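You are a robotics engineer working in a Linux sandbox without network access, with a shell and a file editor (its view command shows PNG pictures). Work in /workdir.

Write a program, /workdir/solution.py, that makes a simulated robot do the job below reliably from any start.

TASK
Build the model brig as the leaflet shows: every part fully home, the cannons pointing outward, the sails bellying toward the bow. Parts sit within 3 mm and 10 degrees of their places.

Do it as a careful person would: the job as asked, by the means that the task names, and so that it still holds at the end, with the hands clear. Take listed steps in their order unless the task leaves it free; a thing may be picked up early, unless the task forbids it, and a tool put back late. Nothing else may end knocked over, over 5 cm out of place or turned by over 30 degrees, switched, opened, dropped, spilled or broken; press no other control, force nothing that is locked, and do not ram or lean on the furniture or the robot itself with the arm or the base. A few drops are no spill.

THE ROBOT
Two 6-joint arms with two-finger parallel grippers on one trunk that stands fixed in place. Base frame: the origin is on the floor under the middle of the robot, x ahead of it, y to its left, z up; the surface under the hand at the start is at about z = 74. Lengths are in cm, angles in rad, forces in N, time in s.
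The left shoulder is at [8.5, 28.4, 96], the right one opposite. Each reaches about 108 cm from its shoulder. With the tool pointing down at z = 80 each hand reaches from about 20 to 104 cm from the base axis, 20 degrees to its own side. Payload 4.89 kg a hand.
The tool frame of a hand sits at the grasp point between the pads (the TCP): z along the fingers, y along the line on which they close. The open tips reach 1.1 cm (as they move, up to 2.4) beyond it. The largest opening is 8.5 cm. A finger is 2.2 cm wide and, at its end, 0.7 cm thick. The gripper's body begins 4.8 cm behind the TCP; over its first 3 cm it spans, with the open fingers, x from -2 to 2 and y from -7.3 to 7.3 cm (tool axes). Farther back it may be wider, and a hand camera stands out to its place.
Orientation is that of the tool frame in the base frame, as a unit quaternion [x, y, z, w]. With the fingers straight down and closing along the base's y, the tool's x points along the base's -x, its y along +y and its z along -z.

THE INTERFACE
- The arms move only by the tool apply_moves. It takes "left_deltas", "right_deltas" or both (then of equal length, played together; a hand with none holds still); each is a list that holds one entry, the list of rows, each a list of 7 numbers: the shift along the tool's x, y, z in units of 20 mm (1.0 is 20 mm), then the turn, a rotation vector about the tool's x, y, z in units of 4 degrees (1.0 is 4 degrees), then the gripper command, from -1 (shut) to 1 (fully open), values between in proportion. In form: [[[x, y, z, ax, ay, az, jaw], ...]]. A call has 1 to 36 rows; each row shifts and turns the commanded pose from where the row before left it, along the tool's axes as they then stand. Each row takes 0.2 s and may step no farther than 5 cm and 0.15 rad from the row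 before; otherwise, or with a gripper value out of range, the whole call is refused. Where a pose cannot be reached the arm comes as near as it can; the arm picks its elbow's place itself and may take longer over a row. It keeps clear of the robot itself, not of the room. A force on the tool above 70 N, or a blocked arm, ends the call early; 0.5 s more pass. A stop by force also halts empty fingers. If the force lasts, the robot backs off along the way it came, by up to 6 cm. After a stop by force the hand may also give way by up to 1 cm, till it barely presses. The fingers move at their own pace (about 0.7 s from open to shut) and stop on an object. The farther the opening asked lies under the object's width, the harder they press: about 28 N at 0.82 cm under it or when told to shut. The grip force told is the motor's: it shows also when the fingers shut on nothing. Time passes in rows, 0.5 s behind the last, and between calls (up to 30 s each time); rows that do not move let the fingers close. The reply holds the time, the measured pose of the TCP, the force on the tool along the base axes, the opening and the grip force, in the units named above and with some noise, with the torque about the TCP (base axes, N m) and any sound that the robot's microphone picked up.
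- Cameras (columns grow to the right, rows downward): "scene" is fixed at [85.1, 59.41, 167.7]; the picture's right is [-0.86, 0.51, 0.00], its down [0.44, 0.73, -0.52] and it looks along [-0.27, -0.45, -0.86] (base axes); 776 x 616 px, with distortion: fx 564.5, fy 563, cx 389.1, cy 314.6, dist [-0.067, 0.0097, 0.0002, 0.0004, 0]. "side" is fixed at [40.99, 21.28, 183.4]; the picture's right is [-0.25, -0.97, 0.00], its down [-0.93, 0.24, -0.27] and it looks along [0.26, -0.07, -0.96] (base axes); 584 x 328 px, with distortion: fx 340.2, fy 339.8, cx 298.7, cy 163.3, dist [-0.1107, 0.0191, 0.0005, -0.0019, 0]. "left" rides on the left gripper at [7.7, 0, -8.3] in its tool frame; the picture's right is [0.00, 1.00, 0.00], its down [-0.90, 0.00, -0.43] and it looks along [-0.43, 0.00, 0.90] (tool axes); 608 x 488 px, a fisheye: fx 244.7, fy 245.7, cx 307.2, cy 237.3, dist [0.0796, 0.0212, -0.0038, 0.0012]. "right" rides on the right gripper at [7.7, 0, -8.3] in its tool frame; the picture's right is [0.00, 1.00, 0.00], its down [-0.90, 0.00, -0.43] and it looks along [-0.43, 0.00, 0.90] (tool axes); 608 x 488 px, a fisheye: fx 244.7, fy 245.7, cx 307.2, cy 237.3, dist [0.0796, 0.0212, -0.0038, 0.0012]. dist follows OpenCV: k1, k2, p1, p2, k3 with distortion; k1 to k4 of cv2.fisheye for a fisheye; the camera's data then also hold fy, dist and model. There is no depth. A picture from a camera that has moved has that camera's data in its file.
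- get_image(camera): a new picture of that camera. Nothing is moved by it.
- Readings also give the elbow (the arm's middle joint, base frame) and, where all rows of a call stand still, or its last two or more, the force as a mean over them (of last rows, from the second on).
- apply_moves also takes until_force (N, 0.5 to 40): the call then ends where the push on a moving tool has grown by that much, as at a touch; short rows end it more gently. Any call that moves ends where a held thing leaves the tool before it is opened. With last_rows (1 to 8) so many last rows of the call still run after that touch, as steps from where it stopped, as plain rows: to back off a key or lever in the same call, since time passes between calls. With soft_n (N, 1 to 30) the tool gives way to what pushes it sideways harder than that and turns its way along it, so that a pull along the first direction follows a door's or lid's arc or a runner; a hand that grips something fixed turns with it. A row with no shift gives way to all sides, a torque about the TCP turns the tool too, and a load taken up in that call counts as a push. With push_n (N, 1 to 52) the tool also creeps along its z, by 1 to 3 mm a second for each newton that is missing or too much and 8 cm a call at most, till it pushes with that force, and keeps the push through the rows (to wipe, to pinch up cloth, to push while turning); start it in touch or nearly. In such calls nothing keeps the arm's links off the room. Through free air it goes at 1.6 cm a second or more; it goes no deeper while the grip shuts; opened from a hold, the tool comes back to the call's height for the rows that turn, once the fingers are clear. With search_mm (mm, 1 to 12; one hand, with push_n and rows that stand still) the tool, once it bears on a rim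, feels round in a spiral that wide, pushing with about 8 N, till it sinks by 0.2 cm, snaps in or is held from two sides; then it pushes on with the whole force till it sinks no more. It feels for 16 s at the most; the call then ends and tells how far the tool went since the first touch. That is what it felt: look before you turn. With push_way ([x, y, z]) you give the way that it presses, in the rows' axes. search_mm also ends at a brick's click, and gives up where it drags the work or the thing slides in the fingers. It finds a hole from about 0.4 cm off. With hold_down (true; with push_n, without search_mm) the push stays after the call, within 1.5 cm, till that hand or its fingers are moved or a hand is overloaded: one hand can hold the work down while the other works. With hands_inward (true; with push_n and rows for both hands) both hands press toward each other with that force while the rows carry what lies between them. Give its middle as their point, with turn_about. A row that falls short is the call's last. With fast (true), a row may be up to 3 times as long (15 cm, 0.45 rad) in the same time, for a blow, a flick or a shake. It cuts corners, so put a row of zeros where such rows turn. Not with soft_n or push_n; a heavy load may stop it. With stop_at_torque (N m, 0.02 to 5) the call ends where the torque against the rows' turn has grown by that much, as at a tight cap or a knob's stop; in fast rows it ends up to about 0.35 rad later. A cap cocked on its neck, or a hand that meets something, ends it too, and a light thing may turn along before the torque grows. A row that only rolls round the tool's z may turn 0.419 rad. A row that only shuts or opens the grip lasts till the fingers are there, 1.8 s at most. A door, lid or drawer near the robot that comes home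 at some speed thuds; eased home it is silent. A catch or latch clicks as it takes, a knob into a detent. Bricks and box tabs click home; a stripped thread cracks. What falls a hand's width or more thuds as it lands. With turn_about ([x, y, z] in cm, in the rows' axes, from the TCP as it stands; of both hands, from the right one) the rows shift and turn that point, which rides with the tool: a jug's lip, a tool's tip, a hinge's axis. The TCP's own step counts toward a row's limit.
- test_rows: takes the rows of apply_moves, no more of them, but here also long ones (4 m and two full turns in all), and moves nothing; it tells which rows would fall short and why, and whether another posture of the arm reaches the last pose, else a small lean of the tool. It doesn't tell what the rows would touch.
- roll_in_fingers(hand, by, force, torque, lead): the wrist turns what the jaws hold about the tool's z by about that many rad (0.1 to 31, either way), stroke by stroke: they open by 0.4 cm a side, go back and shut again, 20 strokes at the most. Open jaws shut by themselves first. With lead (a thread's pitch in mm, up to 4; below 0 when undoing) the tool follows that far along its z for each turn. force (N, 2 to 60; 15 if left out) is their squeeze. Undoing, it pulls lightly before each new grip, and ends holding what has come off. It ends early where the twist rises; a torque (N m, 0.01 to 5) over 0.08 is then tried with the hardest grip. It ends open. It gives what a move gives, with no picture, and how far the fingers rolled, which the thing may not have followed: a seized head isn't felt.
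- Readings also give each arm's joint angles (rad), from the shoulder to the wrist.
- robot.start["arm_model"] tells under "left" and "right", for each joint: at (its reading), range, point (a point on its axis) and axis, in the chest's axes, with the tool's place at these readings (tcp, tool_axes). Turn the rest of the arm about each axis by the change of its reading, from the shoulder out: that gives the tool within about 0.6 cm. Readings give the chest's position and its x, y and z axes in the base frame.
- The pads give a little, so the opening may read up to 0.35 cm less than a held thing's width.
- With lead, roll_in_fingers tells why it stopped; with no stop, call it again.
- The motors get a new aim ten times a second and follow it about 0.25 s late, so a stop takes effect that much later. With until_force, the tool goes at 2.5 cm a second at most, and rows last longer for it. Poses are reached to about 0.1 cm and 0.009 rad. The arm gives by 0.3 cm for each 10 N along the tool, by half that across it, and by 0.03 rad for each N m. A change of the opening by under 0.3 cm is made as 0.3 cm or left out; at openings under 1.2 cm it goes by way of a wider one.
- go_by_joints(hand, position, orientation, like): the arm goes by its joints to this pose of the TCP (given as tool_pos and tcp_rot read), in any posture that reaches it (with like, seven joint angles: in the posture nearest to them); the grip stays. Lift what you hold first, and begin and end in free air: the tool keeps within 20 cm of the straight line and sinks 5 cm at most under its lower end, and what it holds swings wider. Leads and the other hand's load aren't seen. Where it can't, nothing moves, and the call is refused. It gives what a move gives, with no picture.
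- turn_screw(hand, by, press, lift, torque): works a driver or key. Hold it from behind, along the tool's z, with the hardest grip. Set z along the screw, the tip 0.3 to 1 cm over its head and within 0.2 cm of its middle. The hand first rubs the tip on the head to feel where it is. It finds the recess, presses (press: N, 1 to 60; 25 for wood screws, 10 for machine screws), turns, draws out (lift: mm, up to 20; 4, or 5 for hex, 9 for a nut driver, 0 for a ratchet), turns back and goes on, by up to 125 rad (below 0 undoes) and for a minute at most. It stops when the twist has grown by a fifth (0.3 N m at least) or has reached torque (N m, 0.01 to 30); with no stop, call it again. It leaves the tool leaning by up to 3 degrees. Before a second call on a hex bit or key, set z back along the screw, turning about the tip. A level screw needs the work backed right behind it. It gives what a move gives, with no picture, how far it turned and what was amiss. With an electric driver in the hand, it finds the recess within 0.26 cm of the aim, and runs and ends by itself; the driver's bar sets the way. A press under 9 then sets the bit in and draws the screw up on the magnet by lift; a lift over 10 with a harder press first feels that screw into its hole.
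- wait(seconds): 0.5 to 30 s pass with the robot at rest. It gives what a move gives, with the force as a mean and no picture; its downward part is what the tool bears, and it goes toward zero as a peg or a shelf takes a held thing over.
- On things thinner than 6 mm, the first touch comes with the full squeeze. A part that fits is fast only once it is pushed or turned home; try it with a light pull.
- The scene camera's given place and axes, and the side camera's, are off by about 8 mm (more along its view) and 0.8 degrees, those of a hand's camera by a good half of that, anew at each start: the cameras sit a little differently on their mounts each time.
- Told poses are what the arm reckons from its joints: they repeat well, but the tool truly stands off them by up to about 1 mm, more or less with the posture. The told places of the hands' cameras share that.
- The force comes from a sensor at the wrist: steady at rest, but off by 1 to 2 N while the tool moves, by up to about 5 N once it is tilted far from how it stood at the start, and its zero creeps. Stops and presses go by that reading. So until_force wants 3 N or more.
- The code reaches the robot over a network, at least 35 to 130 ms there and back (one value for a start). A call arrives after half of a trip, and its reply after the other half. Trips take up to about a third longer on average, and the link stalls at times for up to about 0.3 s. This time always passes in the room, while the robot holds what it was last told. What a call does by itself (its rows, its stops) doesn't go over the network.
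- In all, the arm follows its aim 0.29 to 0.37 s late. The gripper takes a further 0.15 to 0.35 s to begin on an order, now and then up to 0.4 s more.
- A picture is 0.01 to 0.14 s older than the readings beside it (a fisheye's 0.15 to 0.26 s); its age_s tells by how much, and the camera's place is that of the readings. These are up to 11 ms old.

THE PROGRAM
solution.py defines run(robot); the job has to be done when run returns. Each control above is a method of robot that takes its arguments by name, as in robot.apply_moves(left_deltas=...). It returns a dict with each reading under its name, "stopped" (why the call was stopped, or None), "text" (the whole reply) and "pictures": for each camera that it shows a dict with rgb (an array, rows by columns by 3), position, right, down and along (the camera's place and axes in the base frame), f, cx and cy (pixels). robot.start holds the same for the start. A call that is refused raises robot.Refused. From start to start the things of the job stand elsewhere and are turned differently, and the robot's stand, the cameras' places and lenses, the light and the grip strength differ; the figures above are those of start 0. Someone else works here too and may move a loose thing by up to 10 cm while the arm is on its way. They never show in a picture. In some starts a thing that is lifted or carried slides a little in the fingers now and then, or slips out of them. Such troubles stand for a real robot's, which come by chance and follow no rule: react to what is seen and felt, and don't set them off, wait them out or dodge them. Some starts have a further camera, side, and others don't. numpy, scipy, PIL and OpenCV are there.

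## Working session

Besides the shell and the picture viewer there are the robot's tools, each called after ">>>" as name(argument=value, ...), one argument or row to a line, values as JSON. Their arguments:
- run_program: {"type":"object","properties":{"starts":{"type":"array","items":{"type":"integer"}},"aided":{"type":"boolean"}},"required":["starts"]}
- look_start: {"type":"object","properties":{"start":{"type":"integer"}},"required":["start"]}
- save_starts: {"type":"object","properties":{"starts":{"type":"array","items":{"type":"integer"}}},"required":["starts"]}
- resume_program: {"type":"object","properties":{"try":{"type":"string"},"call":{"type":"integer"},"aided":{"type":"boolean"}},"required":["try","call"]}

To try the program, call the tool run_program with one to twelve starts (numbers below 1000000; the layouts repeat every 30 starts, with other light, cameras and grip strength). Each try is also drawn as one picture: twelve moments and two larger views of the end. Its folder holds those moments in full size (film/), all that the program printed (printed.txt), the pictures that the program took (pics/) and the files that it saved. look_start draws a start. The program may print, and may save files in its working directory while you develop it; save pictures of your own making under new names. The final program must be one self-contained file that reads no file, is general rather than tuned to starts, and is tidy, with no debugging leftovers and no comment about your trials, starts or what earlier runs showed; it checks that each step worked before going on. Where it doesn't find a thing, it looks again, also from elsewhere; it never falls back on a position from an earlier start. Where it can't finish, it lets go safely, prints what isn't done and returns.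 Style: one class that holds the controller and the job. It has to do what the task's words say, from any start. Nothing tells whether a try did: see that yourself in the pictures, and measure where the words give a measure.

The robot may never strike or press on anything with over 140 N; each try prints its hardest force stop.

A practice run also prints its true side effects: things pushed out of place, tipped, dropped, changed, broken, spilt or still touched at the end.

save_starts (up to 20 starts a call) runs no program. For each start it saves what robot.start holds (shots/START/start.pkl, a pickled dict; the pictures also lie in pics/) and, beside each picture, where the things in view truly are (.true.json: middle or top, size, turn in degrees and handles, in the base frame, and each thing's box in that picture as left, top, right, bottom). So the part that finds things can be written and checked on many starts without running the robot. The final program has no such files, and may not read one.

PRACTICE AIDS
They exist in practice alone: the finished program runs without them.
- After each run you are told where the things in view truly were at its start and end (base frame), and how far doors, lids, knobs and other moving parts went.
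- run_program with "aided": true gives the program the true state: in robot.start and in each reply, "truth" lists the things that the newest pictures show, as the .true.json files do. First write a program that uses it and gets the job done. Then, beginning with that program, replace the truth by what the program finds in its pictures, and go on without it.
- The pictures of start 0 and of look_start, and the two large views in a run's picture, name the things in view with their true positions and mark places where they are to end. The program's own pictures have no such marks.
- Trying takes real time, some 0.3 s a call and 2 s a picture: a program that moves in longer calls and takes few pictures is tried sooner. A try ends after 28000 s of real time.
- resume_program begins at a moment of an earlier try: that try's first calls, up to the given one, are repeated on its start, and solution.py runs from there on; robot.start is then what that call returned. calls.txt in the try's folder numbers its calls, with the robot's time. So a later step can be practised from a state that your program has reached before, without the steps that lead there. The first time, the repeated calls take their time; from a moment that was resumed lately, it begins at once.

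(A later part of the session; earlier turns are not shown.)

```bash
cd /workdir && cat src/p_plan.py src/q_do.py
```

```text
    # ---- choosing a grip

    def seat_place(self, seat):
        return (seat.on.part if seat.on else self.hull).place @ seat.offset

    def opening_at(self, hand, tool, width, thing, extras):
        """The first of these openings with which the fingers get to the tool's pose and away; else None."""
        if min(self.room(hand, nudged(tool, up * Z), width, skip=[thing]) for up in (0, 2.5)) < 0.12:
            return None
        for extra in extras:
            if width + extra <= FULL_OPENING and all(
                    self.room(hand, tool @ pose(-back * Z), width + extra, skip=[thing]) > need
                    for back, need in ((0, 0.14), (1.2, 0.2), (3, 0.3), (6, 0.6))):
                return width + extra
        return None

    def plan(self, thing, start, goals, rise=2.0, ceiling=7.0):
        """The best hand and grip to take a part from start to one of the goals, with `rise` of room above it."""
        kind, options = thing.kind, []
        grips = grips_of(kind)
        picks = start @ grips.tools

        def awkward(tools):
            tilt = np.degrees(np.arccos(np.clip(-tools[:, 2, 2], -1, 1)))
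            corners = grips.tips @ tools[:, :3, :3].transpose(0, 2, 1) + tools[:, None, :3, 3]
            low = (corners[..., 2] - self.floor(corners)).min(1)
            return np.where((tilt < 64) & (low > 0.12), (tilt / 40) ** 1.5 + 0.1 * (low < 0.25), np.inf)

        holding = grips.costs + 1.5 * (grips.tools[:, :3, 0] @ kind.eye_side < -0.1) + 0.5 * awkward(picks)
        for g, goal in enumerate(goals):
            costs = holding + awkward(goal @ grips.tools)
            options += [(costs[i], g, i) for i in np.flatnonzero(costs < ceiling)]

        @functools.cache
        def strain(hand, g, i):
            tool, up = (picks[i], kind.depth + 1) if g is None else (goals[g] @ grips.tools[i], rise)
            postures = [arm_posture(hand, p) for p in (tool, nudged(tool, up * Z), tool @ pose(-6 * Z))]
            if not all(postures) or max(abs(p.roll) for p in postures) > 2.85:
                return np.inf
            spare = min(p.spare for p in postures)
            failures = sum(g is None and side == hand and angle_between(tool, other) < 25 for side, other in kind.failed)
            return np.inf if spare < 1.2 else 1 / spare + 0.02 * abs(postures[0].roll) + 0.6 * failures

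        @functools.cache
        def opening(hand, g, i):
            tool, extras = (picks[i], (1.6, 0.8)) if g is None else (goals[g] @ grips.tools[i], (0.9, 0.5))
            return self.opening_at(hand, tool, grips.widths[i], thing, extras)

        best = None
        for cost, g, i in sorted(options):
            if best and cost >= best.cost - 0.12:
                break
            for hand in HANDS:
                limit = (best.cost if best else ceiling) - cost - strain(hand, None, i)
                if (limit > 0 and grip_fits(kind, i) and strain(hand, g, i) < limit
                        and opening(hand, None, i) and opening(hand, g, i)):
                    best = Record(cost=cost + strain(hand, None, i) + strain(hand, g, i), thing=thing, hand=hand,
                                  tool=grips.tools[i], width=grips.widths[i], index=g, goal=goals[g], seat=None,
                                  opening=opening(hand, None, i), release=opening(hand, g, i))
        return best

    def plan_seating(self, thing, start, seats, ceiling):
        """The best plan that takes a part from start straight into one of these seats."""
        choices = [(seat, variant) for seat in seats for variant in thing.kind.variants]
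        plan = self.plan(thing, start, [self.seat_place(seat) @ variant for seat, variant in choices],
                         thing.kind.depth + 2, ceiling)
        if plan:
            plan.seat, plan.variant = choices[plan.index]
        return plan

    def free_places(self, thing):
        """Poses in which a part could be laid on the barest spot of the mat that both hands reach."""
        spots = carry(self.mat, level_grid((0, 0), 2 * MAT_HALF - 9, 1.5, 0).reshape(-1, 3))
        apart = KDTree(self.obstacles([thing])[:, :2]).query(spots[:, :2])[0]
        spot = spots[(np.minimum(apart, thing.shape.radius + 7) - 0.06 * norm(spots - (55, 0, MAT_TOP))).argmax()]
        return [pose(spot) @ spin(Z, yaw) @ rest.place
                for rest in rests_of(thing.kind) if not rest.stand for yaw in range(0, 360, 45)]

    def plan_relay(self, thing, seats):
        """The first move for a part that no good grip takes straight to a seat: mostly, to lay it otherwise."""
        places = self.free_places(thing)
        for ceiling in (GOOD_GRIP, POOR_GRIP):
            ready = [place for place in places if self.plan_seating(thing, place, seats, ceiling)]
            plan = self.plan_seating(thing, thing.place, seats, ceiling) or self.plan(thing, thing.place, ready)
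            if plan:
                return plan
        while places:
            plan = self.plan(thing, thing.place, places)
            if not plan or self.plan(thing, places.pop(plan.index), ready):
                return plan
        return None

    def plan_clearing(self, thing):
        """A plan that takes a loose neighbour out of a part's way."""
        for other in sorted(self.loose(), key=lambda other: norm(other.place[:3, 3] - thing.place[:3, 3])):
            if other is not thing and not other.rest.stand and norm(other.place[:3, 3] - thing.place[:3, 3]) < 10:
                plan = self.plan(other, other.place, self.free_places(other))
                if plan:
                    return plan
        return None

    def next_move(self, seats):
        """The best plan toward filling one of these seats; None if there is none."""
        parts = self.loose(seats[0].kind)
        plans = list(filter(None, [self.plan_seating(thing, thing.place, seats, GOOD_GRIP) for thing in parts]))
        if plans:
            return min(plans, key=lambda plan: plan.cost)
        detours = itertools.chain((self.plan_relay(thing, seats) for thing in parts), map(self.plan_clearing, parts))
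        return next(filter(None, detours), None)

    # ---- handling a part

    def approach(self, plan):
        """Goes to just above a part. Tells whether it and its neighbours still lie as they did."""
        thing, was = plan.thing, plan.thing.place
        if not self.travel(plan.hand, was @ plan.tool @ pose(-6 * Z), plan.opening):
            return False
        view = self.snap(plan.hand)
        gone = self.forget_gone([view])
        if gone:
            self.rescan(gone[0])
            return False
        others = self.solids(thing)
        place, share = fit_part(thing, [view], others)
        if share > 0.25 and not thing.upright:
            place = fit_part(thing, [view] + thing.views, others)[0]
        self.note('approach', share, inverse(was) @ place)
        thing.sure = share > 0.25 and norm(place[:3, 3] - was[:3, 3]) < 0.8 and angle_between(place, was) < 12
        if thing.sure:
            self.relocate(thing, place)
        return thing.sure

    def grasp(self, plan):
        """Takes up a part from just above it. Tells whether it is in the hand."""
        thing, hand = plan.thing, plan.hand
        tool, thing.sure = thing.place @ plan.tool, False
        self.move(hand, tool @ pose(-2.5 * Z))
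        if self.move(hand, tool, 0.5, until_force=8):
            self.set_jaw(hand, 0)
            if abs(self.width(hand) - plan.width + 0.1) < 0.4:
                grip, meant = inverse(self.tool(hand)) @ thing.place, inverse(plan.tool)
                grip = swing(grip[:3, :3] @ meant[1, :3], Y) @ pose(-tip_of(plan.width) * Z) @ grip
                thing.grip = pose((0, meant[1, 3] - grip[1, 3], tip_of(plan.width))) @ grip
                thing.width, self.load[hand] = self.width(hand), thing
                self.remove(thing)
                self.move(hand, nudged(self.tool(hand), (thing.kind.depth + 0.8 if thing.rest.stand else 2) * Z), 0.6)
                return True
            self.set_jaw(hand, plan.opening)
        self.move(hand, self.tool(hand) @ pose(-6 * Z))
        return False

    def holds(self, hand):
        """Whether the hand's load is still between its fingers as it was."""
        return abs(self.width(hand) - self.load[hand].width) < 0.25

    def refit_load(self, hand, view):
        """Fits the held part to the hand's picture. Gives the share of its edges that it bears out."""
        thing, tool = self.load[hand], self.tool(hand)
        stiffness = springs((0.1, 0.04, 0.02), (0.4, 1.0, 1.0), tool)
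        place, share = fit_edges(thing.shape, tool @ thing.grip, [view], stiffness, about=carry(tool, 1.5 * Z))
        thing.grip = inverse(tool) @ place
        return share

    def sight_seat(self, seat, view, hand):
        """Corrects a seat's place by this hand's picture. Tells whether the picture shows it there."""
        others = [(self.load[hand].shape, self.tool(hand) @ self.load[hand].grip)]
        if not seat.on:
            return self.sight_deck(view, self.seat_place(seat)[:3, 3] + seat.kind.depth * Z, others + self.solids(self.hull))
        support = seat.on.part
        place, share = fit_edges(support.shape, support.place, [view], springs((0.15, 0.15, 0.02), (1, 1, 1.5)),
                                 others + self.solids(support, self.hull), carry(support.place, support.kind.depth / 2 * Z),
                                 reaches=(6, 4, 3, 2, 1.5))
        self.note('support', share, inverse(support.place) @ place)
        if share > 0.2:
            self.relocate(support, place)
        return share > 0.2

    def settle_at(self, hand, goal, up):
        """Comes down on a pose exactly; small steps stick, so a miss is made good from higher up."""
        self.move(hand, goal, 0.5)
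        for _ in range(2):
            miss = goal[:3, 3] - self.tool(hand)[:3, 3]
            if norm(miss - (miss @ up) * up) < 0.04 and angle_between(self.tool(hand), goal) < 0.4:
                break
            above = nudged(goal, up)
            self.follow(hand, [above, above] + between(above, goal, 0.5) + [goal])

    def press(self, hand, way, force, **options):
        tool = self.tool(hand)
        self.follow(hand, [tool, tool], push_n=force, push_way=[float(v) for v in way @ tool[:3, :3]], **options)

    def push_home(self, hand, place):
        """Lowers the held part into a seat and pushes, till a light pull finds it fast. Tells whether it is."""
        thing, up = self.load[hand], place[:3, 2]

        def gap():
            return (inverse(place) @ self.tool(hand) @ thing.grip)[2, 3]

        for force in (22, 33, 45):
            self.move(hand, nudged(self.tool(hand), -(gap() + 0.5) * up), 0.1 + thing.kind.depth / 20, until_force=6)
            self.note('touch', gap())
            if gap() > 0.2 and self.holds(hand):
                self.press(hand, -up, 12, search_mm=3)
                self.note('searched', gap())
            if not self.holds(hand):
                return False
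            self.press(hand, -up, force)
            left = gap()
            fast = not self.move(hand, nudged(self.tool(hand), 0.5 * up), 0.1, until_force=3.5) and self.holds(hand)
            self.note('pushed', force, left, 'pulled', gap(), fast)
            if fast:
                self.press(hand, -up, force)
                self.note('repushed', gap())
                if gap() < 0.7:
                    return True
            elif left > 0.25:
                break
        return False

    def insert(self, plan):
        """Sets the held part into its seat. Tells whether it is home."""
        thing, hand, depth = plan.thing, plan.hand, plan.seat.kind.depth

        def tool_at(height):
            return self.seat_place(plan.seat) @ pose(height * Z) @ plan.variant @ inverse(thing.grip)

        for attempt in range(4):
            if not self.travel(hand, tool_at(depth + 1.6)) or not self.holds(hand):
                break
            view = self.snap(hand)
            self.refit_load(hand, view)
            if not self.sight_seat(plan.seat, view, hand) and attempt == 0:
                self.refind_ship(hand)
                continue
            place = self.seat_place(plan.seat)
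            self.settle_at(hand, tool_at(depth + 0.4), place[:3, 2])
            if self.push_home(hand, place):
                return True
            self.move(hand, nudged(self.tool(hand), (tool_at(depth + 1.6) - self.tool(hand))[2, 3] * place[:3, 2]), 0.5)
            if not self.holds(hand):
                break
        return False

    def release(self, hand, place, opening):
        """Lets the held part go, where it stands at this place, and draws the hand away."""
        thing, self.load[hand] = self.load[hand], None
        thing.place = place
        self.add(thing)
        self.set_jaw(hand, opening)
        self.move(hand, self.tool(hand) @ pose(-6 * Z), 1.5)

    def set_down(self, hand, place, opening):
        """Lays the held part down at a place, by touch."""
        thing = self.load[hand]
        height = 1.5 + thing.kind.depth * bool(thing.rest.stand)
        if self.travel(hand, nudged(place, height * Z) @ inverse(thing.grip)) and self.holds(hand):
            self.refit_load(hand, self.snap(hand))
            self.move(hand, nudged(place, height * Z) @ inverse(thing.grip))
        if self.width(hand) > 0.15:
            corners = carry(self.tool(hand) @ thing.grip, thing.shape.corners)
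            self.move(hand, nudged(self.tool(hand), (TABLE_TOP - 0.5 - corners[:, 2].min()) * Z), 0.2, until_force=4)
            self.release(hand, self.tool(hand) @ thing.grip, max(opening, self.width(hand) + 0.5))

    def check_seated(self, seat, views):
        """Fits a seat's part to pictures. Gives its pose, and whether it sits within the leaflet's limits."""
        thing, foot = seat.part, carry(seat.part.place, seat.kind.depth / 2 * Z)
        place, share = fit_edges(thing.shape, thing.place, views, springs((0.08, 0.08, 0.05), (1, 1, 2)),
                                 self.solids(thing), foot)
        off = inverse(self.seat_place(seat)) @ place
        self.note('seated', seat.kind.name, share, off)
        return place, share > 0.2 and norm(off[:3, 3]) < 0.3 and angle_between(off, np.eye(4)) < 10

    def carry_out(self, plan):
        """Takes a part to its seat, or to where it is laid down on the way. Tells whether that worked."""
        thing, hand = plan.thing, plan.hand
        if not self.approach(plan) or not self.grasp(plan):
            return False
        if plan.seat and self.insert(plan):
            thing.loose, plan.seat.part = False, thing
            self.release(hand, self.seat_place(plan.seat), plan.release)
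            place, sits = self.check_seated(plan.seat, [self.snap(hand)])
            if sits:
                self.relocate(thing, place)
            return True
        if self.width(hand) > 0.15:
            self.set_down(hand, *((thing.place, plan.opening) if plan.seat else (plan.goal, plan.release)))
        if self.load[hand]:
            self.load[hand], lost = None, self.tool(hand)[:3, 3]
            self.set_jaw(hand, 4)
            self.rescan(lost)
        return not plan.seat

    # ---- the build

    def fill(self, seats):
        """Carries out one step of the leaflet. Tells whether all its seats are filled."""
        kind = seats[0].kind
        for _ in range(7 + 3 * len(seats)):
            free = [seat for seat in seats if seat.part is None]
            if not free:
                break
            for _ in range(2):
                self.search(kind)
                for thing in self.loose(kind):
                    if not thing.sure:
                        self.examine(thing)
            plan = self.next_move(free)
            if not plan:
                break
            tried = plan.hand, plan.thing.place @ plan.tool
            kind.failed = [] if self.carry_out(plan) else kind.failed + [tried]
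        return all(seat.part for seat in seats)

    def build(self):
        try:
            if self.survey():
                all(map(self.fill, self.steps))
        except self.robot.Refused as refusal:
            print('The robot refused a move:', refusal)
        for hand in HANDS:
            if self.load[hand]:
                self.set_down(hand, self.load[hand].place, 0)
            self.park(hand)
        undone = [seat.kind.name for seat in self.seats if seat.part is None]
        print('Not fitted: ' + ', '.join(undone) if undone else 'The brig is built.')
```

```bash
cd /workdir && cat src/a_geom.py src/b_shape.py src/c_kit.py; cat lib.py dev_tail.py
```

```text
"""Builds the model brig of the leaflet with a two-armed robot.

Every part has a shape model. The hand cameras find the parts by fitting these models to their
pictures, a planner picks the hand and the grip that suit both the part and its seat, and the
part is eased into the seat by touch. Lengths are in cm, poses are 4 x 4 matrices.
"""
import contextlib
import functools
import itertools
from types import SimpleNamespace as Record

import cv2
import numpy as np
from scipy.spatial import ConvexHull, KDTree
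from scipy.spatial.transform import Rotation

cv2.setNumThreads(1)
X, Y, Z = np.eye(3)
HANDS = ('left', 'right')


# ---------------------------------------------------------------------------------- poses

def norm(v):
    return np.sqrt((v * v).sum(-1))


def unit(v):
    return v / (norm(v)[..., None] + 1e-12)


def pose(at=(0, 0, 0), turn=(0, 0, 0)):
    """The pose with this place and this rotation vector."""
    out = np.eye(4)
    out[:3, :3] = cv2.Rodrigues(np.array(turn, float))[0]
    out[:3, 3] = at
    return out


def spin(axis, degrees):
    return pose(turn=np.radians(degrees) * axis)


def swing(start, end):
    """The smallest rotation that takes one direction to another."""
    axis = np.cross(start, end)
    angle = np.arctan2(norm(axis), start @ end)
    return pose(turn=angle * unit(axis if norm(axis) > 1e-9 else np.cross(start, (0.6, 0.8, 0))))


def nudged(place, shift=(0, 0, 0), turn=(0, 0, 0), about=None):
    """A pose turned about a point (its own origin if none is given) and shifted, in outer axes."""
    about = place[:3, 3] if about is None else about
    return pose(about + shift, turn) @ pose(-about) @ place


def inverse(p):
    out = np.eye(4)
    out[:3, :3] = p[:3, :3].T
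    out[:3, 3] = -p[:3, 3] @ p[:3, :3]
    return out


def carry(p, points):
    """Points of a frame, seen from the frame in which it has the pose p."""
    return points @ p[:3, :3].T + p[:3, 3]


def turn_of(p):
    return Rotation.from_matrix(p[:3, :3]).as_rotvec()


def angle_between(a, b):
    """The angle between two poses, in degrees."""
    return np.degrees(np.arccos(np.clip(((a[:3, :3] * b[:3, :3]).sum() - 1) / 2, -1, 1)))


# --------------------------------------------------------------------------------- shapes

# For each paint: how far its hue scatters, and its colour from deep shade to full light.
PAINTS = {'red': (0.16, (40, 16, 9), (80, 20, 12), (125, 35, 25), (150, 90, 70)),
          'brass': (0.13, (70, 45, 8), (120, 88, 20), (150, 120, 45), (200, 180, 110)),
          'black': (0.09, (15, 12, 10), (46, 43, 36), (80, 72, 60), (115, 112, 105)),
          'brown': (0.09, (40, 26, 14), (85, 58, 37), (120, 92, 67), (160, 135, 110)),
          'tan': (0.07, (95, 66, 32), (140, 108, 62), (184, 155, 108), (215, 195, 150)),
          'white': (0.05, (95, 92, 78), (150, 152, 140), (192, 185, 175), (230, 228, 222)),
          'blue': (0.08, (30, 52, 95), (55, 93, 158), (75, 105, 160), (115, 135, 175)),
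          'cloth': (0.05, (72, 76, 50), (112, 102, 72), (145, 130, 99), (175, 155, 120)),
          'wheel': (0.08, (60, 38, 16), (100, 70, 35), (130, 100, 58), (160, 130, 85)),
          'mat': (0.05, (20, 40, 25), (42, 74, 50), (70, 115, 92), (100, 145, 122)),
          'table': (0.045, (135, 100, 68), (190, 155, 120), (215, 175, 140), (215, 200, 175))}


def box(sx, sy, z0, z1, x=0.0, y=0.0):
    return np.array(list(itertools.product((x - sx / 2, x + sx / 2), (y - sy / 2, y + sy / 2), (z0, z1))))


def lathe(profile, start=(0, 0, 0), axis=Z, sides=16):
    """Rings (distance along the axis, radius) round an axis."""
    u = unit(np.cross(axis, Y if abs(axis[1]) < 0.9 else X))
    a = np.arange(sides)[:, None] * 2 * np.pi / sides
    ring = np.cos(a) * u + np.sin(a) * np.cross(axis, u)
    return np.concatenate([np.array(start) + t * axis + r * ring for t, r in profile])


def peg(side, z0, z1, taper):
    """A square peg whose end at z1 is chamfered."""
    tip = side - 1.2 * abs(taper)
    return np.vstack([box(side, side, z0, z1 - taper), box(tip, tip, z1, z1)])


def mirrored(points, axis):
    return np.vstack([points, np.array(points) * (1 - 2 * axis)])


def make_solid(pieces):
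    """A rigid body made of convex pieces, each given by its corners."""
    hulls = [ConvexHull(piece) for piece in pieces]
    faces = [np.unique(hull.equations.round(4) + 0.0, axis=0, return_inverse=True) for hull in hulls]
    corners = np.vstack(pieces)
    middle = (corners.min(0) + corners.max(0)) / 2
    return Record(hulls=hulls, face_of=[f[1].ravel() for f in faces], corners=corners, middle=middle,
                  planes=np.vstack([f[0] for f in faces]).astype(np.float32),
                  first=np.cumsum([0] + [len(f[0]) for f in faces[:-1]]), radius=norm(corners - middle).max())


def distance(solid, points):
    """How far points lie outside a solid (a little too short off its corners)."""
    above = solid.planes[:, :3] @ points.astype(np.float32).T + solid.planes[:, 3:]
    return np.min([piece.max(0) for piece in np.split(above, solid.first[1:])], axis=0)


def hides(solid, points, eye, grown=-0.015):
    """Which points the solid, grown by so much, hides from the eye."""
    out = np.zeros(len(points), bool)
    near = np.flatnonzero(norm(np.cross(unit(points - eye), solid.middle - eye)) < solid.radius + 0.3)
    if len(near):
        offset = solid.planes[:, 3] - np.float32(grown)
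        a = points[near].astype(np.float32) @ solid.planes[:, :3].T + offset
        b = solid.planes[:, :3] @ eye.astype(np.float32) + offset
        t = a / (a - b + np.float32(1e-9))
        enters = np.maximum.reduceat(np.where(a > 0, np.where(b > 0, 2, t), 0), solid.first, axis=1)
        leaves = np.minimum.reduceat(np.where((a <= 0) & (b > 0), t, 1), solid.first, axis=1)
        out[near] = (enters < leaves).any(1)
    return out


def edge_points(hull, face_of, planes, spacing):
    """Rows of point, way along the edge, its two faces and whether it is a sharp one."""
    rows = []
    for i, j in zip(*np.nonzero(face_of[:, None] < face_of[hull.neighbors])):
        f, g = face_of[i], face_of[hull.neighbors[i, j]]
        a, b = hull.points[np.delete(hull.simplices[i], j)]
        count = max(1, round(norm(b - a) / spacing))
        rest = [*unit(b - a), f, g, planes[f, :3] @ planes[g, :3] < 0.8]
        rows += [[*(a + (k + 0.5) / count * (b - a)), *rest] for k in range(count)]
    return np.array(rows)


def skin_points(hull, spacing):
    """Rows of point, normal and the area that it stands for."""
    a, b, c = hull.points[hull.simplices].transpose(1, 0, 2)
    area = norm(np.cross(b - a, c - a)) / 2
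    k = np.arange(max(6, round(area.sum() / spacing ** 2)))
    i = np.searchsorted(np.cumsum(area), (k + 0.5) / len(k) * area.sum())
    u, v = np.sqrt((k * 0.7549 + 0.5) % 1)[:, None], ((k * 0.5698 + 0.5) % 1)[:, None]
    at = a[i] + u * (b[i] - a[i] + v * (c[i] - b[i]))
    return np.c_[at, hull.equations[i, :3], np.full(len(k), area.sum() / len(k))]


def make_shape(pieces, spacing):
    """A solid of painted pieces, with points spread over its edges and its skin."""
    shape = make_solid([corners for corners, _ in pieces])
    edges, skin = [], []
    for hull, face_of, first, (_, paint) in zip(shape.hulls, shape.face_of, shape.first, pieces):
        rows = edge_points(hull, face_of + first, shape.planes, min(spacing, 0.5) / 2)
        edges.append(np.c_[rows, np.full(len(rows), paint != 'cloth')])
        rows = skin_points(hull, spacing)
        skin.append(np.c_[rows, np.full(len(rows), list(PAINTS).index(paint))])
    edges, skin = np.vstack(edges), np.vstack(skin)
    edges = edges[distance(shape, edges[:, :3]) > -0.02]
    skin = skin[distance(shape, skin[:, :3] + 0.01 * skin[:, 3:6]) > 0]
    cloud = np.vstack([edges[edges[:, 8] > 0, :3], skin[:, :3], shape.corners])
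    shape.cloud = cloud[np.unique(np.round(cloud / spacing), axis=0, return_index=True)[1]]
    edges = edges[edges[:, 9] > 0]
    shape.edge_at, shape.edge_way = edges[:, :3], edges[:, 3:6]
    shape.edge_faces, shape.edge_sharp = edges[:, 6:8].astype(int), edges[:, 8] > 0
    shape.skin_at, shape.skin_way = skin[:, :3], skin[:, 3:6]
    shape.skin_area, shape.skin_paint = skin[:, 6], skin[:, 7].astype(int)
    shape.pieces, shape.shown = pieces, None
    return shape


def outline(shape, eye):
    """The edge points that show from the eye, and the ways along them."""
    front = (shape.planes[:, :3] @ eye + shape.planes[:, 3] > 0)[shape.edge_faces]
    i = np.flatnonzero((front[:, 0] != front[:, 1]) | (front[:, 0] & shape.edge_sharp))
    i = i[~hides(shape, shape.edge_at[i], eye)]
    return shape.edge_at[i], shape.edge_way[i]


ROUND = np.array([[np.sqrt(1 - z * z) * np.cos(2.4 * k), np.sqrt(1 - z * z) * np.sin(2.4 * k), z]
                  for k, z in enumerate(np.linspace(-0.993, 0.993, 140))], np.float32)


def shown_areas(shape, ways, pick):
    """How much of the picked skin points' areas shows to eyes far out along these ways."""
    if shape.shown is None:
        shape.shown = np.float32(np.maximum(ROUND @ shape.skin_way.T, 0) * shape.skin_area)
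        for way, areas in zip(ROUND, shape.shown):
            i = np.flatnonzero(areas)
            areas[i] *= ~hides(shape, shape.skin_at[i], shape.middle + 40 * way)
    return shape.shown[:, pick][(ways @ ROUND.T).argmax(-1)]


# -------------------------------------------------------------------------------- the kit

TABLE_TOP, MAT_TOP, DECK_TOP = 74.0, 74.8, 82.1
MAT_HALF, TABLE_LIP = np.array([17.0, 44.0]), 2.2

# The deck's pockets in the hull's frame (x to the bow): middle and size.
POCKETS = {'helm': [(-16.80, 0, 1.86, 2.06)], 'deck house': [(-11.70, 0, 4.65, 4.06)],
           'boat': [(1.33, 0, 3.64, 1.85)], 'mast': [(10.09, 0, 0.98, 0.98), (-6.72, 0, 0.98, 0.98)],
           'cannon': [(x, y, 1.64, 2.44) for x in (5.58, -2.91) for y in (2.9, -2.9)]}
GUNWALE = np.array([(-18.9, 3.3), (-14.6, 4.25), (-9.7, 4.85), (-4.9, 5.2), (0, 5.28), (4.9, 5.2),
                    (9.7, 4.72), (14.6, 3.5), (17.5, 1.95), (19.8, 0.3)])


def hull_pieces():
    def ring(z, length=1.0, beam=1.0):
        return mirrored(np.c_[GUNWALE * (length, beam), np.full(len(GUNWALE), z)], Y)
    pieces = [(np.vstack([ring(0, 0.99, 0.97), ring(-0.1)]), 'tan'),
              (np.vstack([ring(-0.1, 1.005, 1.03), ring(-2.5, 0.98, 1.03), ring(-6, 0.8, 0.6)]), 'black'),
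              (box(30.2, 9.2, -7.3, -6.1), 'black'), (box(2.4, 0.5, -5.5, -1.5, -19.2), 'black'),
              (lathe([(0, 0.85), (1.4, 0.8)], (14.4, 0, 0), sides=8), 'brown'),
              (lathe([(0, 0.36), (10.2, 0.25)], (16.3, 0, 0.8), unit(np.array([4, 0, 1])), 6), 'brown')]
    outer, inner = ring(0), ring(0, 0.975, 0.92)
    order = [*range(len(GUNWALE)), *range(2 * len(GUNWALE) - 1, len(GUNWALE) - 1, -1)]
    for pair in zip(order, np.roll(order, 1)):
        foot = np.vstack([outer[list(pair)], inner[list(pair)]])
        pieces.append((np.vstack([foot, foot + 0.7 * Z]), 'brown'))
    return pieces + [(box(sx, sy, -0.05, 0.004, x, y), 'brown') for row in POCKETS.values() for x, y, sx, sy in row]


def leaflet_pieces():
    return [(mirrored([(0, 21.2, 0), (14.8, 21.2, 26), (22, 21.2, 0)], Y), 'white')]


def cannon_pieces():
    barrel = lathe([(-1.35, 0.05), (-1.23, 0.3), (-0.94, 0.42), (2.6, 0.29)], (0, 0, 1.98), Y, 12)
    wheels = [(lathe([(-0.84, 0.4), (0.84, 0.4)], (0, y, 0.9), X, 10), 'black') for y in (-0.7, 0.7)]
    return [(box(1.6, 2.4, 0, 1.6), 'red'), (barrel, 'brass')] + wheels


def boat_pieces():
    def oval(profile, length, beam):
        return lathe(profile, sides=24) * (length, beam, 1)
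    return [(box(3.6, 1.8, 0, 1.15), 'brown'), (oval([(1.15, 0.55), (1.6, 0.98), (2.37, 1)], 2.96, 1.11), 'white'),
            (oval([(2.27, 1), (2.38, 1)], 2.68, 0.9), 'black')] + \
           [(box(0.5, 1.7, 2.3, 2.42, x), 'tan') for x in (-1.3, 0, 1.3)]


def house_pieces():
    roof = np.vstack([box(5.0, 4.2, 3.0, 3.24), box(4.72, 3.92, 3.4, 3.4)])
    return [(box(4.6, 4.0, 0, 3.0), 'white'), (roof, 'blue'), (box(1.78, 1.38, 3.4, 3.75), 'brown'),
            (box(4.64, 1.0, 0.78, 2.6), 'brown')] + \
           [(box(0.71, 4.04, 1.7, 2.48, x), 'black') for x in (-1.29, 0, 1.29)]


def helm_pieces():
    wheel = [(lathe([(-x, r), (x, r)], (0, 0, 2.6), X, sides), 'wheel') for x, r, sides in ((0.13, 1.22, 16), (0.55, 0.13, 8))]
    return [(box(1.8, 2.0, 0, 1.0), 'brown')] + wheel + [(box(0.39, 1.05, 1.0, 3.07, x), 'brown') for x in (-0.705, 0.705)]


def mast_pieces():
    bands = [(lathe([(z - 0.09, 0.62), (z + 0.09, 0.62)], sides=12), 'black') for z in (3.9, 5.9, 7.7)]
    return [(peg(0.92, 2.2, 0, -0.2), 'black'), (lathe([(2.2, 0.93), (2.5, 0.93)]), 'black'),
            (lathe([(2.5, 0.61), (8.8, 0.58)], sides=12), 'tan'), (box(1.65, 1.65, 8.8, 9.05), 'white'),
            (peg(0.8, 9.05, 12.2, 0.2), 'white')] + bands


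def topmast_pieces():
    return [(lathe([(0, 1.7), (0.4, 1.7)], sides=24), 'black'), (box(1.6, 1.6, 0.4, 1.6), 'white'),
            (box(1.57, 1.57, 1.6, 2.0), 'black'), (lathe([(2.0, 0.46), (6.27, 0.45)], sides=12), 'tan'),
            (box(1.35, 1.35, 6.27, 6.5), 'white'), (peg(0.6, 6.5, 9.5, 0.3), 'white')]


def sail_pieces(collar, span, drop):
    ahead = collar / 2 + 0.25
    yard = lathe([(-span, 0.2), (0, 0.31), (span, 0.2)], (ahead, 0, 0.88), Y, 10)
    seams = [np.array([(0.1 * belly, y, 0.65), (0.6 + 0.85 * belly, y, -0.45 * drop),
                       (0.55 + 0.8 * belly, y, 0.8 * belly - drop)]) + ahead * X
             for y, belly in zip(np.linspace(-0.93, 0.93, 5) * span, (0, 0.75, 1, 0.75, 0))]
    cloths = [(np.vstack(seams[i:i + 2]), 'cloth') for i in range(4)]
    return [(box(collar, collar, 0, 1.66), 'brown'), (yard, 'brown')] + cloths


def pennant_pieces():
    flag = np.vstack([box(0, 0.12, 2.66, 3.86, 0.15), box(0, 0.12, 3.18, 3.22, 3.27)])
    return [(box(1.4, 1.4, 0, 1.78), 'brown'), (lathe([(1.78, 0.14), (4.0, 0.14)], sides=8), 'tan'), (flag, 'red')]


def make_kind(name, pieces, symmetry, depth, faces, stand=None, eye_side=(0, 0, 0)):
    """A kind of part.

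    symmetry: in how many ways it fits its seat; depth: how far it slides in; faces: where to grip
    it (closing axis, width, middle, half breadth, half height, reluctance); stand: the pieces of what
    it is kept on and how high it sits there; eye_side: from where its seat shows past it.
    """
    return Record(name=name, shape=make_shape(pieces, 0.3), depth=depth, faces=faces, eye_side=np.array(eye_side),
                  variants=[spin(Z, 360 / symmetry * i) for i in range(symmetry)], grips=None, rests=None, failed=[],
                  stand=stand and Record(shape=make_shape(stand[0], 0.4), place=pose(-stand[1] * Z)))


def make_kinds():
    def square(width, z, half_height, reluctance):
        return [(axis, width, (0, 0, z), width / 2, half_height, reluctance) for axis in (X, Y)]

    def pole(width, z, half_height):
        return [(unit(axis), width, (0, 0, z), 0.2, half_height, 1.5) for axis in (X, Y, X + Y, X - Y)]

    def sail(name, collar, span, drop):
        post = [(lathe([(0, 0.6), (5.22, 0.6)], sides=10), 'tan')]
        return make_kind(name, sail_pieces(collar, span, drop), 1, 3.1,
                         [(Y, collar, (0, 0, 0.83), collar / 2, 0.83, 0)], (post, 5.22), -X)

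    kinds = [make_kind('cannon', cannon_pieces(), 1, 0.5,
                       [(X, 1.6, (0, 0, 0.8), 1.2, 0.8, 0), (Y, 4.1, (0, 0.7, 1.98), 0.25, 0.25, 2.7)]),
             make_kind('boat', boat_pieces(), 2, 0.5,
                       [(Y, 2.2, (0, 0, 1.9), 0.9, 0.45, 0), (X, 5.9, (0, 0, 1.95), 0.25, 0.4, 2.7)]),
             make_kind('deck house', house_pieces(), 2, 0.5,
                       [(Y, 4.2, (0, 0, 2.6), 1.5, 0.65, 0), (X, 5.0, (0, 0, 2.6), 1.5, 0.65, 0.4)]),
             make_kind('helm', helm_pieces(), 2, 0.5,
                       [(X, 1.8, (0, 0, 2.0), 0.52, 1.05, 0), (Y, 2.9, (0, 0, 2.65), 0.2, 0.3, 2.7)]),
             make_kind('mast', mast_pieces(), 4, 2.1, square(0.8, 10.5, 1.45, 0) + pole(1.2, 6.0, 1.5),
                       ([(box(3, 3, 0, 2.2), 'tan')], 0)),
             sail('wide sail', 1.64, 7.1, 3.9),
             make_kind('topmast', topmast_pieces(), 4, 1.4,
                       square(0.6, 7.85, 1.35, 0) + square(1.6, 1.2, 0.8, 1) + pole(0.92, 4.1, 1.2)),
             sail('narrow sail', 1.44, 5.3, 3.5),
             make_kind('pennant', pennant_pieces(), 1, 1.35, square(1.4, 0.9, 0.88, 0))]
    return {kind.name: kind for kind in kinds}


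def make_seats(kinds):
    """The leaflet's steps, each a list of seats: for which kind, on which other seat's part, and where."""
    def on_deck(name):
        return [Record(kind=kinds[name], on=None, part=None,
                       offset=pose((x, y, -kinds[name].depth)) @ spin(Z, 180 * (y < 0)))
                for x, y, _, _ in POCKETS[name]]

    def above(name, seats, height):
        return [Record(kind=kinds[name], on=seat, part=None, offset=pose(height * Z)) for seat in seats]

    masts = on_deck('mast')
    topmasts = above('topmast', masts, 10.82)
    return [on_deck('cannon'), on_deck('boat'), on_deck('deck house'), on_deck('helm'), masts,
            above('wide sail', masts, 9.08), topmasts, above('narrow sail', topmasts, 6.5),
            above('pennant', topmasts, 8.16)]


import glob,pickle,json,time,sys
exec(''.join(open(f).read() for f in sorted(glob.glob('/workdir/src/[a-y]_*.py'))))
from mont import mont
np.set_printoptions(precision=3,suppress=True,linewidth=160)
def load(run): return pickle.load(open(f'/workdir/runs/{run}/shots.pkl','rb'))
def tool_of(r,h):
    p=pose(r[h+'_tool_pos']); p[:3,:3]=Rotation.from_quat(r[h+'_tcp_rot']).as_matrix(); return p
def overlay(v,items,size=300,half=None,flip=False,centre=None):
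    uvs=[project(v,carry(pl,outline(sh,carry(inverse(pl),v.pose[:3,3]))[0])) for sh,pl in items]
    uv=uvs[0] if len(uvs) and len(uvs[0]) else np.array([[300.,240]])
    c=(uv.min(0)+uv.max(0))/2 if centre is None else np.array(centre); h=half or (uv.max(0)-uv.min(0)).max()/2+8; s=size/2/h*(-1 if flip else 1)
    im=cv2.warpAffine(np.ascontiguousarray(v.rgb[...,::-1]),np.array([[s,0,size/2-s*c[0]],[0,s,size/2-s*c[1]]]),(size,size),flags=cv2.INTER_CUBIC)
    for u in uvs:
        for q in (u-c)*s+size/2: cv2.circle(im,tuple(np.round(q).astype(int)),0,(255,0,255),1)
    return im
def loadrun(run):
    D=pickle.load(open(f'/workdir/runs/{run}/shots.pkl','rb')); return D
def view_at(D,i,mount=None):
    s=dict(D['shots'][i]); s['rgb']=cv2.imdecode(s['rgb'],1); h=s['cam']; r=s['last']; o=HANDS[h=='left']
    v=make_view(s,D['mount'][h] if mount is None else mount,[(hand_solid(r[h+'_grip_width']).screen,tool_of(r,h)),(hand_solid(r[o+'_grip_width']),tool_of(r,o))])
    v.tool=tool_of(r,h); v.s=s; return v

import pickle, time, builtins, traceback
np.set_printoptions(precision=2, suppress=True, linewidth=200)
_log = open('log.txt', 'w')
def log(*a): builtins.print(*[round(float(x), 3) if isinstance(x, (float, np.floating)) else x for x in a], file=_log, flush=True)
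NAMES={'ship cannon':'cannon','ship boat':'boat','ship helm':'helm','thick mast':'mast'}
def truth_place(x):
    n=NAMES.get(x['name'],x['name']); c=x['centre']; z=x['foot_top_z'][0]; p=pose((c[0],c[1],z))@spin(Z,x['yaw'])
    if n=='cannon': p=p@spin(Z,180)@pose((0,-0.75,0))
    if n=='pennant': p=p@pose((-1.3,0,0))
    if 'sail' in n:
        p=p@pose((-0.8,0,0)); p[2,3]=x['foot_top_z'][1]-1.72
    return n,p
def brief(p): return f'{p[:3,3]} {np.degrees(turn_of(p)).round(1)}'

class Spy:
    def __init__(s, robot): s.r=robot; s.start=robot.start; s.Refused=robot.Refused; s.n=0; s.shots=[]; s.truth={}; s.last=robot.start; s.keep(robot.start); s.t=0
    def keep(s, r):
        for x in r.get('truth') or []: s.truth[x['name'],tuple(x['centre'])]=x
    def apply_moves(s, **k):
        r=s.r.apply_moves(**k); s.n+=1; h='left' if 'left_deltas' in k else 'right'; s.last=r
        o={a:b for a,b in k.items() if 'deltas' not in a and a!='push_way'}
        log(f"  [{s.n}] t={r['clock']:.0f}",h[0],len(k[h+'_deltas'][0]),o or '',np.array(r[h+'_tool_pos']),'F',r[h+'_contact_force'],'w',r[h+'_grip_width'],(r['stopped'] or '')[:150])
        for k2 in r:
            if 'sound' in k2 or 'heard' in k2: log('SOUND',k2,r[k2])
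        return r
    def get_image(s, camera):
        r=s.r.get_image(camera=camera); s.n+=1; s.keep(r)
        p=dict(r['pictures'][camera]); p['cam']=camera; p['last']={k:v for k,v in s.last.items() if k not in('pictures','arm_model','truth')}; p['truth']=r.get('truth'); p['n']=s.n
        p['rgb']=cv2.imencode('.png',p['rgb'],[cv2.IMWRITE_PNG_COMPRESSION,1])[1]
        s.shots.append(p); log(f'  [{s.n}] picture',len(s.shots)-1,camera)
        return r

def show(x): return brief(x) if isinstance(x,np.ndarray) and x.shape==(4,4) else x
def about(t): return f'{t.kind.name} {brief(t.place)} up {t.place[2,2]:.2f} sc {t.score:.0f} sh {t.share:.2f} {"sure" if t.sure else "UNSURE"}'
class Dev(BrigBuilder):
    def note(self,*a): log(*map(show,a))
    def snap(self,hand):
        v=super().snap(hand); s=self.robot.shots[-1]
        s['world']=[(t.kind.name if t.kind else 'hull' if t is self.hull else None,t.place.copy(),t.loose) for t in self.things]
        s['load']=self.load[hand] and (self.load[hand].kind.name,self.load[hand].grip.copy())
        return v
    def refit_load(self,hand,view):
        a=self.load[hand].grip; q=super().refit_load(hand,view); b=self.load[hand].grip
        log('refit_load',q,'shift',b[:3,3]-a[:3,3],'turn',np.degrees(turn_of(b@inverse(a)))); return q
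    def discover(self,views,ground):
        m=[k.name for k in self.missing()]; f=super().discover(views,ground); log('DISCOVER',len(views),'views, missing',m if len(m)<9 else len(m),'cpu',time.process_time())
        for t in f: log('   found',about(t))
        return f
    def forget_gone(self,views):
        g=super().forget_gone(views)
        if g: log('GONE',g)
        return g
    def carry_out(self,p):
        x=p.thing; log('=====',x.kind.name,'SEAT' if p.seat else 'RELAY',brief(x.place),p.hand,'cost',p.cost,'w',p.width,p.opening,p.release,'tool',brief(p.tool),'cpu',time.process_time())
        ok=super().carry_out(p)
        if not ok: log('FAILED',x.kind.name)
        return ok
    def route(self,hand,goal):
        r=super().route(hand,goal)
        if not r: log('NO ROUTE',hand,brief(goal))
        return r
for _n in ('examine','rescan','sweep','refind_ship','set_down'):
    def _f(self,*a,_n=_n,**k): log(_n.upper()); return getattr(BrigBuilder,_n)(self,*a,**k)
    setattr(Dev,_n,_f)
def run(robot):
    spy=Spy(robot); d=Dev(spy)
    try: d.build()
    except Exception: log(traceback.format_exc()); raise
    finally:
        pickle.dump(dict(shots=spy.shots,mount=d.mount,hull=d.hull.place,mat=d.mat,truth=list(spy.truth.values())),open('shots.pkl','wb')); log('cpu',time.process_time())
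```

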